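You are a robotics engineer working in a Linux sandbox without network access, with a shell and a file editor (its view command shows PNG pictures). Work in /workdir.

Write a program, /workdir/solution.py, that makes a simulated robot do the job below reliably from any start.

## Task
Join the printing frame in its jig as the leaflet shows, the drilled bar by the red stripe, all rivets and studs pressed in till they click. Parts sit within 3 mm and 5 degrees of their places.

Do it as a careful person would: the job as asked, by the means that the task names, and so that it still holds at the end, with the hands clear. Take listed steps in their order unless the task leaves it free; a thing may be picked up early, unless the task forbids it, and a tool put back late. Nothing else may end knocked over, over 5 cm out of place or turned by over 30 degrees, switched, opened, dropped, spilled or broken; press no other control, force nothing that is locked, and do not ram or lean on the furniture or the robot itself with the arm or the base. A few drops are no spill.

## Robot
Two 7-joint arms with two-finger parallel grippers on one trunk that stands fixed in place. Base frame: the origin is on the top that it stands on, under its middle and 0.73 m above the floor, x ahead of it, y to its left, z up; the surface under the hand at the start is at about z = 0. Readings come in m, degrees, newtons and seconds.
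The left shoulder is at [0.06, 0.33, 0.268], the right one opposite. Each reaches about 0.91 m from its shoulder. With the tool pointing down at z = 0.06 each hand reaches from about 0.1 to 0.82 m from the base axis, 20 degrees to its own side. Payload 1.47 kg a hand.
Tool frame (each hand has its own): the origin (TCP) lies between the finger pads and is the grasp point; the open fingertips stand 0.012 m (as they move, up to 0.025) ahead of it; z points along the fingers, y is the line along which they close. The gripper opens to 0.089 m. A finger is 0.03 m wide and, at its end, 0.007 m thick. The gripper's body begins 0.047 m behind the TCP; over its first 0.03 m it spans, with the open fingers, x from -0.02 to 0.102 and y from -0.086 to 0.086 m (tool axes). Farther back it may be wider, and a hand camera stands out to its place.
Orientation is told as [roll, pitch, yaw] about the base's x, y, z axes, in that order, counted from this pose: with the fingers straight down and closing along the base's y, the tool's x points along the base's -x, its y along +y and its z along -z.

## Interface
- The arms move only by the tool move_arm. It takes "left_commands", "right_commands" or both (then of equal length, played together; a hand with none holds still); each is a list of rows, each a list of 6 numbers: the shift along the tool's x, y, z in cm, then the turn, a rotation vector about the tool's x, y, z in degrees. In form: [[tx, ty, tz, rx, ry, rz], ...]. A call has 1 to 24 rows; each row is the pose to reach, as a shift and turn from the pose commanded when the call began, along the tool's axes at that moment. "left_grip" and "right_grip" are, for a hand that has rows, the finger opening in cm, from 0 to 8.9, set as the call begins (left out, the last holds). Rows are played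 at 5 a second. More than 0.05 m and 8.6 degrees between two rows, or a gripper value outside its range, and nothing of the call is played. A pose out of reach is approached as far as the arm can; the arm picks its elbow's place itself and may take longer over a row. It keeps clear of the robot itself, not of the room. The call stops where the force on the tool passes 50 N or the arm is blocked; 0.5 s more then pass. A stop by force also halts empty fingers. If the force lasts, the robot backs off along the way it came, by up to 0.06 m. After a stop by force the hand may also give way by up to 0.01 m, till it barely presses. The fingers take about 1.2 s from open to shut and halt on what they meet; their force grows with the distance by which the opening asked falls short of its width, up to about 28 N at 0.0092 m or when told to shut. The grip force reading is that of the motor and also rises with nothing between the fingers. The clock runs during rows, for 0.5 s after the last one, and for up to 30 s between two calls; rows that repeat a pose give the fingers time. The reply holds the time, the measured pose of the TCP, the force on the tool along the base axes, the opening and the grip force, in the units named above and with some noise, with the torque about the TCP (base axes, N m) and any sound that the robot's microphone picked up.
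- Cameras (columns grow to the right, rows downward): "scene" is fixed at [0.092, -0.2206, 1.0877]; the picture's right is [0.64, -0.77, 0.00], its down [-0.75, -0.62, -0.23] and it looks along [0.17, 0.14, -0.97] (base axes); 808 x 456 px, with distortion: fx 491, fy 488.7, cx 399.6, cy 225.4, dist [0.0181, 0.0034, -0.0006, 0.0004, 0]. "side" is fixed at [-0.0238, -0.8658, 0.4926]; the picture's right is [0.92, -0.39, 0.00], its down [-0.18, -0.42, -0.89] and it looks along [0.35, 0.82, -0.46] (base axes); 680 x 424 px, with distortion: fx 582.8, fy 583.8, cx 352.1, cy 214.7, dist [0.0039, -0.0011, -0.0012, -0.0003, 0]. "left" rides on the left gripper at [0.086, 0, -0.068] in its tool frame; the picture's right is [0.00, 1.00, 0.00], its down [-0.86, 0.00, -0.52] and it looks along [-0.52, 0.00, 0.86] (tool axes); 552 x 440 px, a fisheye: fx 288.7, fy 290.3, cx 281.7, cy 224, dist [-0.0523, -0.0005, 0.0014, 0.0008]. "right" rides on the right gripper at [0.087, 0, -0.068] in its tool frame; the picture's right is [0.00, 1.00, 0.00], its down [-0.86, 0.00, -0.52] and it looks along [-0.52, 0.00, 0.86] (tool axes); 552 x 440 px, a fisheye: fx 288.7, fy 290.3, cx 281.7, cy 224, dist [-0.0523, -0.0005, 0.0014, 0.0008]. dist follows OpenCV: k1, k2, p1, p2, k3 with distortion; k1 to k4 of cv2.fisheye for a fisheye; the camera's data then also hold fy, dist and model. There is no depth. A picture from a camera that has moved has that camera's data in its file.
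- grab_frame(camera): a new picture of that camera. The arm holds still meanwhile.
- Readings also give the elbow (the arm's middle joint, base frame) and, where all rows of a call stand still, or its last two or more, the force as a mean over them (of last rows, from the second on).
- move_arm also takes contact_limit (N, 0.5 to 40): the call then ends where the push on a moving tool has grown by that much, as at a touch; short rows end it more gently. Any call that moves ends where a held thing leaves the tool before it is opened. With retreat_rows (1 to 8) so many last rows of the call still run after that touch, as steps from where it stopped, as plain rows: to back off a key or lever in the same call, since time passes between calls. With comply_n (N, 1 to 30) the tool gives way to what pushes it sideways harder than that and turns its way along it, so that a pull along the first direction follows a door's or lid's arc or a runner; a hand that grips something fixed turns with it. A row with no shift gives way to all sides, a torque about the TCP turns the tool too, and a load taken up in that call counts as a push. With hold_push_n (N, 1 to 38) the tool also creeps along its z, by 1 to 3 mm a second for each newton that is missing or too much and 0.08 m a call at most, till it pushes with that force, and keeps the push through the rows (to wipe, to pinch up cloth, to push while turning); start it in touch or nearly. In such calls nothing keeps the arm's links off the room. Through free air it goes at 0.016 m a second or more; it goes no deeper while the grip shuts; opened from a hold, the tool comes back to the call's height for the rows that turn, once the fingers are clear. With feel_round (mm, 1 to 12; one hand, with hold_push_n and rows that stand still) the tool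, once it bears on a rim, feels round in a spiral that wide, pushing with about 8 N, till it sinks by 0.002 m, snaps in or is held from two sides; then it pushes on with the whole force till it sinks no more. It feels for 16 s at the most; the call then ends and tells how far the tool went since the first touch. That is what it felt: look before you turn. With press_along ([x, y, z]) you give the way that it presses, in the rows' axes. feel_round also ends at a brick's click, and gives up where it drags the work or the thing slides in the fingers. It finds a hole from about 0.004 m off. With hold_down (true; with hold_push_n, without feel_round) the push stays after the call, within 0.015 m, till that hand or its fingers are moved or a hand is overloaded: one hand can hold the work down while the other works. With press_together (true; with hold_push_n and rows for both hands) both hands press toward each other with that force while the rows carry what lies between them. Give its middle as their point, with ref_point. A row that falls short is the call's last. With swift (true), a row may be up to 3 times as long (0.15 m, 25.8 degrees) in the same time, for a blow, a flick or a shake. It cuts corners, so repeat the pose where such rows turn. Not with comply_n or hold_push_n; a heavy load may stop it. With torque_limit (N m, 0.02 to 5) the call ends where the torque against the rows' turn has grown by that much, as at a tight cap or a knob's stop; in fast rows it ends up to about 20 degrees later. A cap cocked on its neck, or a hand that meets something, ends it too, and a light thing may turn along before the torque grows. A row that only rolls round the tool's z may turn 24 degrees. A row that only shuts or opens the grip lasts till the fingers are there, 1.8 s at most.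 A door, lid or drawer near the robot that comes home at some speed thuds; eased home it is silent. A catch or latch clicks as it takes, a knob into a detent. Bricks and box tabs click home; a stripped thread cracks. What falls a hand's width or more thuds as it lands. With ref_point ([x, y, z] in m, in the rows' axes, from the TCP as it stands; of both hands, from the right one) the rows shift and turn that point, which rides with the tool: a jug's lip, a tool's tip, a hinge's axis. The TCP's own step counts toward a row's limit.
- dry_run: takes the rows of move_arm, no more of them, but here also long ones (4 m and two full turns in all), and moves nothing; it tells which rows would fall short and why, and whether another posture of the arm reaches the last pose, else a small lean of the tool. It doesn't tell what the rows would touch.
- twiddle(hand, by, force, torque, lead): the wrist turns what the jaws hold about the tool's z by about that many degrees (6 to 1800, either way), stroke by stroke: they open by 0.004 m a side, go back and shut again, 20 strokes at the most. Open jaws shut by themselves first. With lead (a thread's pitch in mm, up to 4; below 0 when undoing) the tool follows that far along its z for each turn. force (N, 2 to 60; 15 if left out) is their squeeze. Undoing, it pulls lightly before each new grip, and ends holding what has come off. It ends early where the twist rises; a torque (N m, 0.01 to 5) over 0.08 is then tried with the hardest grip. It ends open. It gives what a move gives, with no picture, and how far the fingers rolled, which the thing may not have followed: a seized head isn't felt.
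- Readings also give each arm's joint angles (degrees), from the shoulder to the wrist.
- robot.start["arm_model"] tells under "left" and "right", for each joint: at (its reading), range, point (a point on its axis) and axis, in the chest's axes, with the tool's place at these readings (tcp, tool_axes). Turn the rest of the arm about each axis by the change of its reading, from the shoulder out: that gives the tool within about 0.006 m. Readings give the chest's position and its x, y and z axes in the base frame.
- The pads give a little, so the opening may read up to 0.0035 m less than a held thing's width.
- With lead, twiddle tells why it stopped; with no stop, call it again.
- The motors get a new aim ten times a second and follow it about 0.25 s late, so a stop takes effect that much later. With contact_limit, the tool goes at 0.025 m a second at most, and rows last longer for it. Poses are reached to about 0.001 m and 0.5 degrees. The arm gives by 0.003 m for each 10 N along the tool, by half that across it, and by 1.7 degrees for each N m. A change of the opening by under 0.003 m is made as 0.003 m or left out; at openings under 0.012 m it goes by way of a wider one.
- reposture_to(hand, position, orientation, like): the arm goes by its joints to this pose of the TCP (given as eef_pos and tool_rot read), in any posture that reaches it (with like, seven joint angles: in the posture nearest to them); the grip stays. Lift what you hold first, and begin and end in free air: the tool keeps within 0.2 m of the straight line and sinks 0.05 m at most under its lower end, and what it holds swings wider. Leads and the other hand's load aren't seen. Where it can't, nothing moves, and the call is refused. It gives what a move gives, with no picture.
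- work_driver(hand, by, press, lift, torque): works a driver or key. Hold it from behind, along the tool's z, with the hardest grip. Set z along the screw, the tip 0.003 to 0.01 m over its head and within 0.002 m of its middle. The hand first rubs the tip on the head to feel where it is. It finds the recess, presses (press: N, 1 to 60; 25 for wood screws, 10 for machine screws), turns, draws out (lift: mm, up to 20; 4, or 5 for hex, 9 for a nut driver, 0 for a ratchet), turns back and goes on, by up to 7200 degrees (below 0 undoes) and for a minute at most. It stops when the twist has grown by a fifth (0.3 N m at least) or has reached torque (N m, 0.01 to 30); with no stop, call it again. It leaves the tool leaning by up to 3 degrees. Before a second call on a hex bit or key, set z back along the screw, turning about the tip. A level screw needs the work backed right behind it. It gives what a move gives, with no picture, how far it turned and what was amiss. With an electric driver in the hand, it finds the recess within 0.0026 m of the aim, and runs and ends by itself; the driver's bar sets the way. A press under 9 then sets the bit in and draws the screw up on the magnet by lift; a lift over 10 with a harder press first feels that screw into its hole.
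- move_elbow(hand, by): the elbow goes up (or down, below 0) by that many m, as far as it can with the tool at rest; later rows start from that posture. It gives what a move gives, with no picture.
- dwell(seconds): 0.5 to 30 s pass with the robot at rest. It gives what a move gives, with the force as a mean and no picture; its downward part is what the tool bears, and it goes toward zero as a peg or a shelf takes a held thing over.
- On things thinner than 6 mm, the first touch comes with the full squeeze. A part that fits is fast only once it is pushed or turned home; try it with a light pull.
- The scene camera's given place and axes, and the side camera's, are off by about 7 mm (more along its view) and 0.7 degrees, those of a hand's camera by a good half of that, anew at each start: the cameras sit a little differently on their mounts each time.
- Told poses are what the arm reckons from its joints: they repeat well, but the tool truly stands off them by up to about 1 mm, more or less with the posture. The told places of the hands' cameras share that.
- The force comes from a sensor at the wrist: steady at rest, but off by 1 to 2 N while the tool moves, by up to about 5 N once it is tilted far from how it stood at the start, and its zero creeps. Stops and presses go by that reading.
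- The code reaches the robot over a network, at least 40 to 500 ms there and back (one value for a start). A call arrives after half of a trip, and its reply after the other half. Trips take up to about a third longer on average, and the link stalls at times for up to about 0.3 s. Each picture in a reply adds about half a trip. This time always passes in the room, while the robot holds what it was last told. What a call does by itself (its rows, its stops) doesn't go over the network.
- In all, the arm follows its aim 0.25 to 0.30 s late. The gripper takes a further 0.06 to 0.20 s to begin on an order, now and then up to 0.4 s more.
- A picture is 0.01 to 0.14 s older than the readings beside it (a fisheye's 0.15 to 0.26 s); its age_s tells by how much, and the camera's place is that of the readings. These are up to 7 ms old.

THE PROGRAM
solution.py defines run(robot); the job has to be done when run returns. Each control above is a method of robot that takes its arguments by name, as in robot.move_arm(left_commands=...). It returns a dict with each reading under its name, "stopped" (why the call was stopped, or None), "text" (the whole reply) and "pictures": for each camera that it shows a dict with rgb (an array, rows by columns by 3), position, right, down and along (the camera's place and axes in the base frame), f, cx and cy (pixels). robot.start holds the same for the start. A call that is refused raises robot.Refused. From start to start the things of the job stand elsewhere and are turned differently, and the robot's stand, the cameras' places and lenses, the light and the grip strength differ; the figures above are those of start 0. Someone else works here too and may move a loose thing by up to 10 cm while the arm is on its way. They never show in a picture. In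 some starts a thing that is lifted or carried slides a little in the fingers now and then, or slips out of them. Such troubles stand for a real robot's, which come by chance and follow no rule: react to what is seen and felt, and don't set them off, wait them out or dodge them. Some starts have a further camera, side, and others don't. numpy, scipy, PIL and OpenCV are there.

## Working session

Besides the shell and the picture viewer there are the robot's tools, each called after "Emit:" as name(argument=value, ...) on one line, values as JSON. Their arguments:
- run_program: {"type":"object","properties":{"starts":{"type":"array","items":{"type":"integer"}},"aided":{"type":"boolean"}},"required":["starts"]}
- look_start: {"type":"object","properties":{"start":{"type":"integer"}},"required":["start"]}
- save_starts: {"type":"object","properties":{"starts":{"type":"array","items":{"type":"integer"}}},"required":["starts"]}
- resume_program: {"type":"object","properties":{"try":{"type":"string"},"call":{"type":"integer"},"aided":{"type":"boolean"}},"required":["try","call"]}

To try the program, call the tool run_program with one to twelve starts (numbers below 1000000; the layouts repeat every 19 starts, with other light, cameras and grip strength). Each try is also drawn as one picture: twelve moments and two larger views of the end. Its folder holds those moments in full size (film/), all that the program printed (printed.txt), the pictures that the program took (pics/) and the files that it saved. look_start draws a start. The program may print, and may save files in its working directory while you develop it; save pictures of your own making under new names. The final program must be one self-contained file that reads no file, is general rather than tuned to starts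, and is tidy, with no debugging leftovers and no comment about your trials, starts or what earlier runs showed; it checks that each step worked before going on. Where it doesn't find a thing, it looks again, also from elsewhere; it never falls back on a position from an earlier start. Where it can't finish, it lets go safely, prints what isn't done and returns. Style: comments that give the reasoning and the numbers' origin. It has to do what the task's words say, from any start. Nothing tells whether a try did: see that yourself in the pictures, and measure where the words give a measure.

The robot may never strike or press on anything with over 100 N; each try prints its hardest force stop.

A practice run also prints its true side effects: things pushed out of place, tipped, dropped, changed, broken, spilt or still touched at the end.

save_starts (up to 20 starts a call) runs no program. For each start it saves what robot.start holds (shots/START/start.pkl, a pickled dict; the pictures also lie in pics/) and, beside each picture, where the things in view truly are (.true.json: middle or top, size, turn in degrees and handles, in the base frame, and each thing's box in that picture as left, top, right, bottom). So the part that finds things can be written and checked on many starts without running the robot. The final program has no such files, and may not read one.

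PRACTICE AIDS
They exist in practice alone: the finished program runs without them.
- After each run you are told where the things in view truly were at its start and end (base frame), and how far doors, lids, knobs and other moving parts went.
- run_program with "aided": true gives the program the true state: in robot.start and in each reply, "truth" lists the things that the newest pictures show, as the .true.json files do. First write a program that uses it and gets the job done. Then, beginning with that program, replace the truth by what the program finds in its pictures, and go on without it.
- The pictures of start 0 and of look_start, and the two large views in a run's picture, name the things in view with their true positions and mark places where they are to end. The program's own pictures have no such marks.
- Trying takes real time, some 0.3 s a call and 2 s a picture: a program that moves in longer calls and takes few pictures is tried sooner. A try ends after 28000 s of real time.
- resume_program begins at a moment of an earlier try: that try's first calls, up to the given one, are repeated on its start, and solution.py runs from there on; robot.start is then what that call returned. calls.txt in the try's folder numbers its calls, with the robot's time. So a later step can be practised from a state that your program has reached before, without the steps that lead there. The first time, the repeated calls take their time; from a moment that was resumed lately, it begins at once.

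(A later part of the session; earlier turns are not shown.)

```bash
cd /workdir; tail -75 runs/009_start0/trace.txt | cut -c1-260; ls runs/009_start0 runs/009_start0/film
```

```text
  [142 repo r t=283/288 p=[275.2, -378.0, 131.4] r=[0.1, -12.0, 179.8] F=[-0.1, 0.0, 0.3] w=88.8/0 q=[-8, -34, -3, 162, -4, 64, -7] dq=0  ]
  [143 dwel r t=284/289 p=[275.3, -378.1, 131.3] r=[0.0, -11.9, 179.8] F=[0.0, -0.1, 0.2] w=88.8/0 q=[-8, -34, -3, 162, -4, 63, -8] {'seconds': 0.5} ]
  [144 picture 30 right]
  [145 repo r t=287/292 p=[270.3, -382.2, 131.5] r=[-0.2, -12.1, 89.9] F=[-0.1, -0.2, 0.1] w=88.8/0 q=[-23, -44, -1, 169, 12, 60, 60] dq=0  ]
  [146 dwel r t=288/292 p=[270.4, -382.3, 131.7] r=[-0.2, -12.0, 90.0] F=[0.1, -0.1, 0.0] w=88.8/0 q=[-23, -44, -1, 169, 12, 60, 60] {'seconds': 0.5} ]
  [147 picture 31 right]
  [148 repo r t=293/296 p=[271.0, -373.1, 131.7] r=[-0.1, -12.0, -89.7] F=[-0.1, -0.1, 0.3] w=88.8/0 q=[9, -52, -10, 173, -23, 61, -76] dq=1  ]
  [149 dwel r t=294/297 p=[270.9, -373.2, 131.6] r=[-0.1, -12.0, -89.8] F=[0.0, 0.1, 0.2] w=88.8/0 q=[9, -52, -10, 173, -23, 61, -76] {'seconds': 0.5} ]
  [150 picture 32 right]
  # board [0.2, -0.1, -0.3, -0.0, -0.0, -0.0]
  # pin [270.6, -377.9, 32.6] -> [270.7, -377.9, 33.4] [ 0. -0. -1.] [0.6 0. ]
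  # grip [12.2, 0.0, 26.8] [0.34 0.   0.94] 0.026699999999999998
  [151 move r t=299/303 p=[270.9, -373.2, 131.6] r=[-0.1, -12.0, -89.8] F=[-0.1, 0.0, 0.2] w=26.4/0 q=[9, -52, -10, 173, -23, 61, -76] {'right_grip': 2.67} ] err=[0.3, 0.1, 0.1, -0.0, 0.1, 0.2]
  [152 repo r t=302/305 p=[268.3, -377.9, 123.3] r=[0.0, -19.8, 179.8] F=[0.0, 0.0, 0.2] w=26.4/0 q=[-8, -26, -1, 158, -4, 67, -7] dq=1  ]
  [153 move r t=303/305 p=[267.9, -377.8, 102.1] r=[-0.1, -20.1, 179.9] F=[-0.2, -0.1, 0.2] w=26.4/0 q=[-8, -23, -2, 160, -4, 63, -7]  ] err=[-0.5, 0.1, -0.6, 0.1, 0.1, -0.1]
  [154 dwel r t=304/306 p=[268.1, -377.8, 102.5] r=[-0.1, -20.0, 179.9] F=[-0.1, -0.1, 0.1] w=26.4/0 q=[-8, -23, -2, 160, -4, 63, -7] {'seconds': 0.5} ]
  [155 picture 33 right]
  # hover [0.1 0.2 0. ] [0.55 0.  ]
  [156 move r t=306/308 p=[267.9, -377.7, 84.9] r=[-0.1, -20.1, 180.0] F=[-0.2, 0.1, 0.1] w=26.4/0 q=[-8, -20, -2, 161, -4, 59, -7]  ] err=[-0.6, 0.0, 0.1, 0.1, 0.1, -0.0]
  [157 move r t=310/311 p=[268.7, -377.7, 62.7] r=[-0.1, -20.0, 180.0] F=[-0.2, 0.0, 0.2] w=26.4/0 q=[-8, -15, -2, 162, -5, 53, -6] {'contact_limit': 3} ] err=[0.2, 0.0, -0.1, 0.1, 0.0, -0.0]
  [158 move r t=311/312 p=[268.7, -377.7, 62.7] r=[-0.1, -20.0, 180.0] F=[-0.2, -0.1, 0.3] w=15.6/28 q=[-8, -15, -2, 162, -5, 53, -6] {'right_grip': 0} ] err=[0.2, 0.0, -0.1, 0.1, 0.0, -0.0]
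  [159 move r t=315/315 p=[268.8, -377.6, 87.3] r=[-0.1, -20.0, 180.0] F=[0.0, -0.1, 0.0] w=15.6/28 q=[-8, -20, -2, 161, -4, 59, -7] {'contact_limit': 30} ] err=[0.3, 0.1, 0.5, 0.1, 0.0, -0.0]
  [160 move r t=316/317 p=[268.1, -378.1, 122.6] r=[-0.1, -20.0, 180.0] F=[-0.1, -0.1, -0.2] w=15.6/28 q=[-8, -26, -2, 158, -4, 67, -7]  ] err=[-0.4, -0.4, -0.2, 0.1, 0.0, -0.0]
  [161 repo r t=319/320 p=[398.4, -125.8, 116.6] r=[0.1, -19.9, 130.0] F=[-0.4, -0.4, 0.0] w=15.6/28 q=[8, 0, 14, 137, 24, 52, 56] dq=5  ]
  [162 move r t=320/322 p=[397.9, -126.3, 98.1] r=[0.2, -19.9, 130.0] F=[-0.2, -0.4, 0.0] w=15.6/28 q=[8, 3, 15, 138, 25, 49, 55]  ] err=[-0.4, 0.3, -0.2, -0.2, 0.1, 0.2]
  [163 dwel r t=321/323 p=[398.1, -126.3, 98.5] r=[0.1, -19.9, 130.0] F=[-0.2, -0.3, 0.0] w=15.6/28 q=[8, 3, 15, 138, 25, 49, 55] {'seconds': 0.5} ]
  [164 picture 34 right]
  # in hand [ 0.3 -0.   0.1] [0.0, -0.2, -0.0] [0.6  0.16]
  # jig [-0.6, 0.8, 0.0, -0.0, 0.0, -0.0] support 0.64
  # hole [-0.7  0.8  0. ] bar [0.1, 0.3, 0.0, 0.0, -0.0, 0.0] support 0.88
  [165 move r t=323/325 p=[399.7, -125.5, 89.4] r=[0.2, -19.9, 130.0] F=[-0.3, -0.3, 0.2] w=15.6/27 q=[8, 4, 15, 138, 25, 48, 54]  ] err=[-0.0, -0.4, -0.0, -0.0, 0.2, 0.2]
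  [166 move r t=328/332 p=[399.7, -125.6, 67.8] r=[0.2, -19.9, 130.0] F=[-0.1, -0.5, 0.0] w=15.6/28 q=[8, 7, 15, 138, 25, 44, 53] {'contact_limit': 3} ] err=[-0.0, -0.5, 0.4, -0.0, 0.2, 0.2]
  # tip [  0.5  -0.2 -18.6] of 19.0
  [167 move r t=330/335 p=[399.7, -125.6, 67.8] r=[0.2, -19.9, 130.0] F=[-0.1, -0.2, 0.2] w=25.2/0 q=[8, 7, 15, 138, 25, 44, 53] {'right_grip': 2.57} ] err=[-0.0, -0.5, 0.4, -0.0, 0.2, 0.2]
  [168 move r t=331/336 p=[399.7, -125.9, 117.3] r=[0.1, -19.8, 129.9] F=[-0.1, -0.4, 0.1] w=25.2/0 q=[8, 0, 14, 136, 24, 52, 56]  ] err=[-0.0, -0.8, -0.1, -0.1, 0.0, 0.0]
  [169 dwel r t=332/337 p=[399.9, -125.8, 117.1] r=[0.2, -19.9, 130.0] F=[0.0, -0.2, 0.0] w=25.2/0 q=[8, 0, 14, 136, 24, 52, 56] {'seconds': 0.5} ]
  [170 picture 35 right]
  # jig [-0.6, 0.6, -0.1, -0.1, 0.1, 0.0] support 0.69
  # hole [-0.8  0.7  0. ] bar [0.2, 0.2, 0.0, -0.0, 0.0, -0.0] support 0.77
  # stands [-0.1, 0.1, 1.7, -0.0, -0.1, -0.0] [0.47 0.  ]
  # checkpoint first rivet
  [171 move r t=335/340 p=[399.9, -125.8, 117.1] r=[0.1, -19.9, 130.0] F=[0.0, -0.1, 0.1] w=0.0/20 q=[8, 0, 14, 136, 24, 52, 56] {'right_grip': 0} ] err=[0.2, -0.7, -0.3, 0.0, 0.1, 0.1]
  [172 repo r t=338/343 p=[400.1, -128.6, 130.4] r=[-0.2, 0.2, 60.1] F=[0.3, -0.5, 0.1] w=0.0/20 q=[16, -6, 15, 141, 2, 45, 149] dq=1  ]
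  [173 dwel r t=339/344 p=[399.8, -128.4, 130.2] r=[-0.1, 0.2, 60.2] F=[0.0, -0.2, 0.0] w=0.0/21 q=[16, -6, 15, 141, 2, 45, 149] {'seconds': 0.5} ]
  [174 picture 36 right]
  # jig [-0.2, 0.3, 0.4, -0.1, 0.1, -0.0] support 0.75
  # hole [-1.   0.4  0. ] bar [0.5, 0.0, -0.0, 0.0, -0.0, 0.0] support 0.87
  [175 move r t=341/346 p=[401.1, -127.3, 90.5] r=[-0.1, 0.3, 60.2] F=[0.0, -0.1, 0.2] w=0.0/21 q=[16, 0, 15, 143, 0, 38, 151]  ] err=[0.7, -0.2, 0.4, -0.3, 0.1, 0.2]
  [176 move r t=345/351 p=[401.1, -127.3, 71.7] r=[-0.1, 0.2, 60.2] F=[-0.2, -0.1, 0.9] w=0.0/22 q=[16, 2, 15, 143, -2, 34, 152] {'contact_limit': 3} stopped in row 18 (right hand): touch] err=[0.7, -0.2, 0.0, -0.2, 0.0, 0.2]
  # touch [ 0.7 -0.2  1.6]
  [177 move r t=348/356 p=[401.3, -127.2, 71.7] r=[-0.1, 0.3, 60.2] F=[-0.7, -0.6, 1.8] w=0.0/22 q=[16, 3, 15, 143, -2, 34, 152] {'contact_limit': 10} stopped in row 8 (right hand): touch] err=[0.9, -0.1, 0.0, -0.3, 0.1, 0.2]
  # pressed [ 0.9 -0.1  1.6] [-0.7 -0.6  1.8]
  [178 move r t=350/362 p=[401.3, -127.2, 71.7] r=[-0.1, 0.3, 60.2] F=[-0.6, -0.5, 1.7] w=0.0/22 q=[16, 3, 15, 143, -2, 34, 152] {'contact_limit': 10} stopped in row 8 (right hand): touch] err=[0.9, -0.1, 0.0, -0.3, 0.1, 0.2]
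  # pressed [ 0.9 -0.1  1.6] [-0.6 -0.5  1.7]
  [179 move r t=352/368 p=[401.4, -127.3, 71.7] r=[-0.1, 0.3, 60.2] F=[-0.6, -0.4, 1.7] w=0.0/22 q=[16, 3, 15, 143, -2, 34, 152] {'contact_limit': 10} stopped in row 8 (right hand): touch] err=[1.0, -0.2, 0.0, -0.3, 0.1, 0.2]
  # pressed [ 1.  -0.2  1.6] [-0.6 -0.4  1.7]
  [180 move r t=355/374 p=[401.2, -127.1, 71.7] r=[-0.1, 0.3, 60.2] F=[-0.7, -0.6, 1.7] w=0.0/22 q=[16, 3, 15, 143, -2, 34, 152] {'contact_limit': 10} stopped in row 7 (right hand): touch] err=[0.8, 0.0, 0.0, -0.3, 0.1, 0.2]
  # pressed [0.8 0.  1.6] [-0.7 -0.6  1.7]
  [181 move r t=357/379 p=[401.2, -127.0, 70.2] r=[-0.2, 0.5, 60.2] F=[-14.0, -10.7, 36.8] w=0.0/22 q=[16, 3, 15, 143, -2, 34, 152] {'hold_push_n': 36} heard: snap] err=[0.8, 0.1, -1.5, -0.5, 0.1, 0.2]
  # pressed [0.8 0.1 0.1] [-14.  -10.7  36.8]
  [182 move r t=359/381 p=[399.8, -127.0, 113.5] r=[-0.1, 0.0, 60.2] F=[0.0, 0.0, 0.0] w=0.0/21 q=[16, -4, 15, 142, 1, 42, 150]  ] err=[0.0, 0.0, 0.0, 0.0, 0.0, 0.0]
  [183 dwel r t=360/382 p=[400.2, -127.1, 113.7] r=[-0.1, 0.0, 60.2] F=[0.0, -0.1, -0.1] w=0.0/21 q=[16, -4, 15, 142, 1, 42, 150] {'seconds': 0.5} ]
  [184 picture 37 right]
  # checkpoint first rivet
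  # == second rivet
  [185 repo r t=364/388 p=[297.8, -226.6, 111.3] r=[0.2, -12.0, 180.0] F=[0.0, -0.2, 0.0] w=0.0/22 q=[21, -22, 0, 158, 5, 56, 18] dq=2  ]
  [186 dwel r t=366/389 p=[297.8, -226.6, 111.3] r=[0.2, -12.0, 179.9] F=[0.1, -0.1, -0.2] w=0.0/21 q=[21, -22, 0, 158, 5, 56, 18] {'seconds': 0.5} ]
  [187 picture 38 right]
  [188 repo r t=369/393 p=[293.5, -222.1, 112.3] r=[0.0, -12.0, -89.7] F=[0.0, -0.1, 0.2] w=0.0/21 q=[30, -28, 3, 163, -12, 52, -51] dq=1  ]
  [189 dwel r t=370/394 p=[293.5, -222.2, 112.2] r=[0.0, -12.0, -89.8] F=[0.0, -0.1, 0.1] w=0.0/21 q=[30, -28, 3, 163, -11, 52, -51] {'seconds': 0.5} ]
  [190 picture 39 right]
  [191 repo r t=374/399 p=[293.3, -231.4, 111.6] r=[0.1, -11.8, 89.9] F=[-0.1, -0.3, -0.1] w=0.0/21 q=[7, -38, 10, 171, 24, 46, 88] dq=1  ]
  [192 dwel r t=376/400 p=[293.4, -231.3, 111.7] r=[0.1, -11.8, 90.0] F=[0.1, -0.2, -0.1] w=0.0/21 q=[7, -38, 10, 171, 24, 46, 88] {'seconds': 0.5} ]
  [193 picture 40 right]
  # board [-0.3, 0.4, -0.1, -0.1, 0.1, 0.0]
runs/009_start0:
calls.txt
ck_113.pkl
ck_132.pkl
ck_140.pkl
ck_170.pkl
ck_184.pkl
ck_54.pkl
ck_73.pkl
ck_92.pkl
film
film.png
log.pkl
pics
printed.txt
solution.py
trace.txt

runs/009_start0/film:
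00_0s.png
01_20s.png
02_45s.png
03_62s.png
04_87s.png
05_110s.png
06_146s.png
07_173s.png
08_220s.png
09_258s.png
10_328s.png
11_376s.png
```

View /workdir/runs/009_start0/film.png

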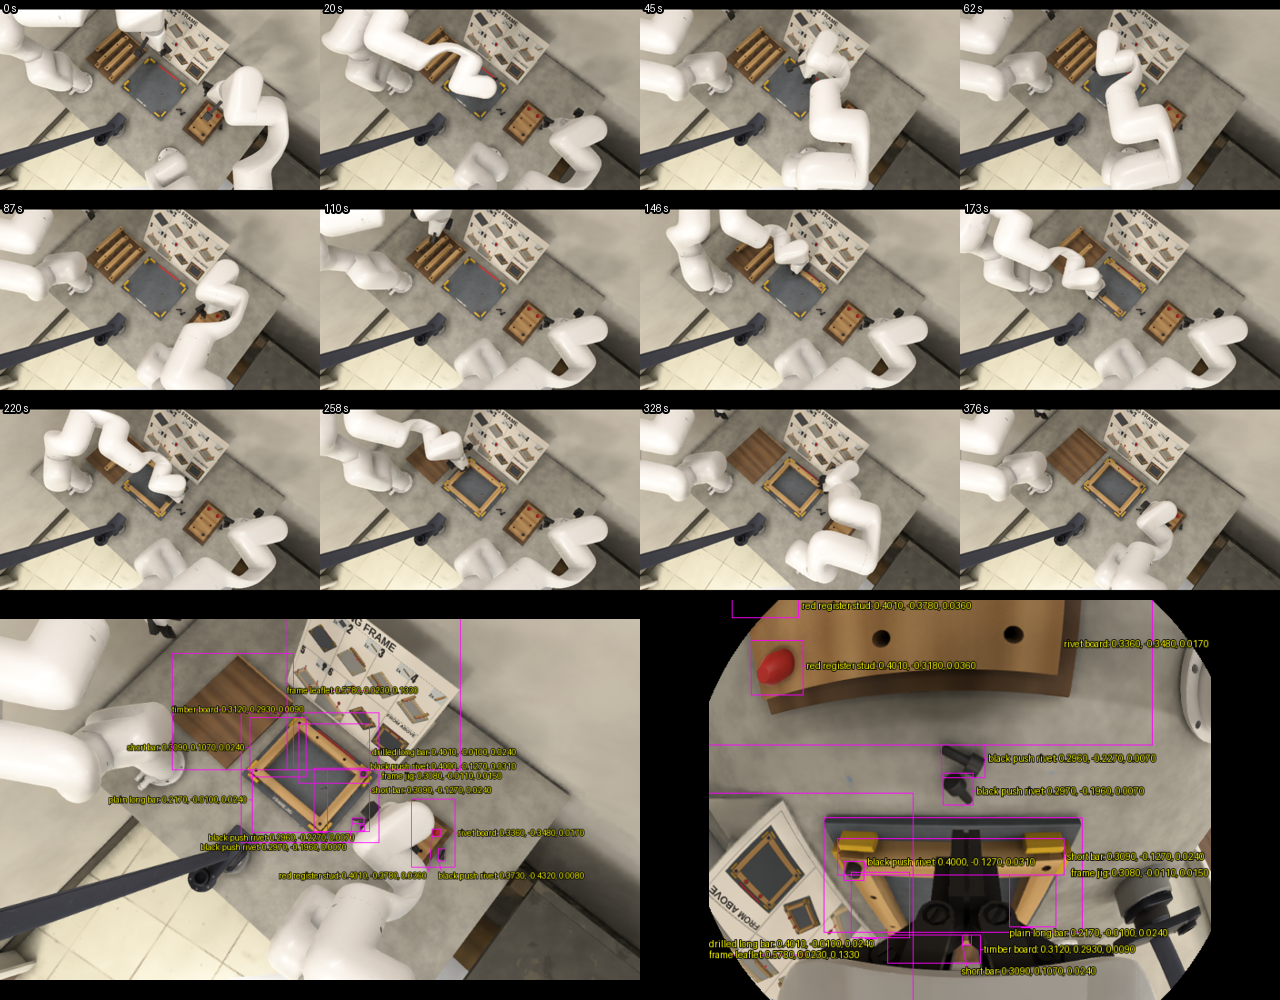

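```bash
cd /workdir; time python dev/t11.py 2>&1 | cut -c1-200
```

```text
[ 304. -206.    8.] [-0.49  0.84 -0.22] 0.8 [0.71 0.75] [ 299.4  -200.24    7.7 ] [-0.45  0.87 -0.21]
[ 284. -220.    6.] [ 0.87 -0.49 -0.08] 0.79 [0.74 0.75] [ 291.44 -223.94    7.53] [ 0.88 -0.42 -0.22]
[ 304. -214.   12.] [-0.45  0.07  0.89] 0.49 [0.12 0.27] [ 301.76 -212.77   17.79] [-0.52  0.05  0.85]
[ 306. -212.   18.] [-0.84 -0.54  0.01] 0.48 [0.05 0.5 ] [ 301.99 -214.81   17.27] [-0.86 -0.5  -0.13]
[ 300. -216.   14.] [ 0.25  0.97 -0.  ] 0.48 [0.22 0.21] [ 301.44 -211.72   16.56] [ 0.19  0.96 -0.21]
[ 302. -218.   12.] [-0.88 -0.42 -0.24] 0.45 [0.21 0.24] [ 298.61 -219.7    11.35] [-0.86 -0.35 -0.36]
[ 302. -216.    8.] [ 0.33 -0.9  -0.27] 0.44 [0.09 0.09] [ 303.68 -221.29    6.41] [ 0.31 -0.91 -0.28]
[ 306. -214.   10.] [-0.62  0.79  0.03] 0.44 [0.11 0.33] [ 302.59 -207.57   10.71] [-0.6   0.79  0.14]
[ 302. -214.   16.] [ 0.19 -0.83 -0.52] 0.43 [0.27 0.56] [ 302.7  -218.06   14.97] [ 0.24 -0.75 -0.62]
[ 306. -214.    8.] [-0.8  -0.43  0.42] 0.42 [0.01 0.45] [ 301.62 -216.4     8.58] [-0.79 -0.39  0.47]
[ 300. -218.    4.] [-0.92 -0.35  0.17] 0.4 [0.06 0.43] [ 298.54 -216.03    6.24] [-0.87 -0.48  0.13]
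1.4753332138061523
[ 288. -222.   10.] [ 0.87 -0.49 -0.08] 0.95 [0.77 0.79] [ 291.25 -223.77    6.76] [ 0.89 -0.42 -0.19]
[ 302. -204.    6.] [-0.49  0.84 -0.22] 0.9 [0.83 0.81] [ 299.19 -199.65    6.44] [-0.44  0.86 -0.27]
[ 364. -438.    4.] [0.12 0.96 0.25] 0.83 [0.53 0.02] [ 363.87 -431.45    7.7 ] [0.11 0.93 0.36]
[ 380. -426.    4.] [-0.73 -0.63  0.26] 0.81 [0.47 0.67] [ 375.69 -429.27    5.62] [-0.75 -0.56  0.36]
[ 214. -124.   16.] [-0.67  0.28 -0.69] 0.75 [0.17 0.  ] [ 208.63 -124.06   12.19] [-0.64  0.36 -0.68]
[ 378. -422.   20.] [-0.69 -0.7  -0.15] 0.74 [0.48 0.54] [ 373.21 -427.1    17.4 ] [-0.6 -0.7 -0.4]
2.7898366451263428
== 12 [([0.259, -0.222, 0.007], 78), ([0.257, -0.406, 0.007], 78), ([0.361, -0.225, 0.007], 78), ([0.351, -0.383, 0.016], 78)]
[ 268. -226.   10.] [-0.85  0.44 -0.28] 0.99 [0.81 0.81] [ 263.73 -223.56    6.6 ] [-0.88  0.39 -0.27]
[ 366. -234.   10.] [-0.49  0.84 -0.22] 0.92 [0.79 0.77] [ 364.21 -229.01    6.42] [-0.5   0.83 -0.25]
[ 272. -232.   22.] [-0.85  0.44 -0.28] 0.88 [0.69 0.75] [ 265.32 -226.13   13.73] [-0.87  0.4  -0.31]
[ 266. -402.    8.] [-0.88 -0.42 -0.24] 0.87 [0.8  0.79] [ 261.18 -403.33    5.66] [-0.86 -0.44 -0.25]
4 2 2.3939034938812256
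== 15 [([0.305, -0.297, 0.012], 51), ([0.316, -0.402, 0.028], 0), ([0.389, -0.294, 0.016], 78), ([0.358, -0.434, 0.015], 71)]
[ 350. -436.   14.] [ 0.79 -0.37 -0.49] 0.91 [0.49 0.69] [ 353.66 -436.4    10.98] [ 0.8  -0.39 -0.45]
[ 300. -308.   14.] [ 0.43  0.75 -0.51] 0.88 [0.7  0.66] [ 302.15 -303.33    8.57] [ 0.34  0.66 -0.67]
[ 380. -300.   16.] [ 0.92  0.25 -0.29] 0.87 [0.49 0.7 ] [ 384.4  -298.91   11.59] [ 0.9   0.34 -0.26]
[ 350. -432.   28.] [ 0.79 -0.37 -0.49] 0.85 [0.45 0.66] [ 354.42 -434.13   20.37] [ 0.8  -0.42 -0.43]
4 3 1.3790605068206787
== 9 [([0.285, -0.167, 0.016], 180), ([0.301, -0.33, 0.012], 110), ([0.345, -0.227, 0.028], 0), ([0.397, -0.364, 0.007], 78)]
[ 398. -374.    6.] [-0.1   0.99  0.09] 0.99 [0.8  0.83] [ 398.07 -369.37    4.17] [-0.12  0.99  0.02]
[ 284. -168.    6.] [ 0.19 -0.56  0.81] 0.96 [0.79 0.59] [ 285.1  -169.06    8.28] [ 0.18 -0.6   0.78]
[ 304. -338.    6.] [-0.28  0.75  0.6 ] 0.96 [0.75 0.57] [ 301.6  -335.13    8.75] [-0.3   0.79  0.53]
[ 304. -338.   22.] [-0.34  0.81 -0.47] 0.87 [0.63 0.47] [ 302.57 -334.92   16.92] [-0.24  0.89 -0.38]
4 3 2.338170051574707
== 17 [([0.313, -0.314, 0.028], 0), ([0.26, -0.405, 0.011], 105), ([0.272, -0.208, 0.007], 78), ([0.354, -0.436, 0.016], 78)]
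[ 276. -220.    6.] [-0.31  0.95 -0.06] 1.0 [0.83 0.79] [ 273.73 -212.36    6.08] [-0.33  0.91 -0.25]
[ 260. -418.   10.] [-0.17  0.93 -0.32] 0.92 [0.83 0.35] [ 258.22 -410.92    6.57] [-0.17  0.86 -0.49]
[ 358. -444.   14.] [0.13 0.18 0.98] 0.92 [0.5  0.52] [ 360.23 -442.88   17.78] [0.01 0.08 1.  ]
[ 278. -224.   18.] [-0.31  0.95 -0.06] 0.82 [0.78 0.77] [ 274.66 -214.19   10.91] [-0.33  0.91 -0.26]
4 3 2.2057113647460938
real	0m18.135s
user	0m21.115s
sys	0m0.713s
```

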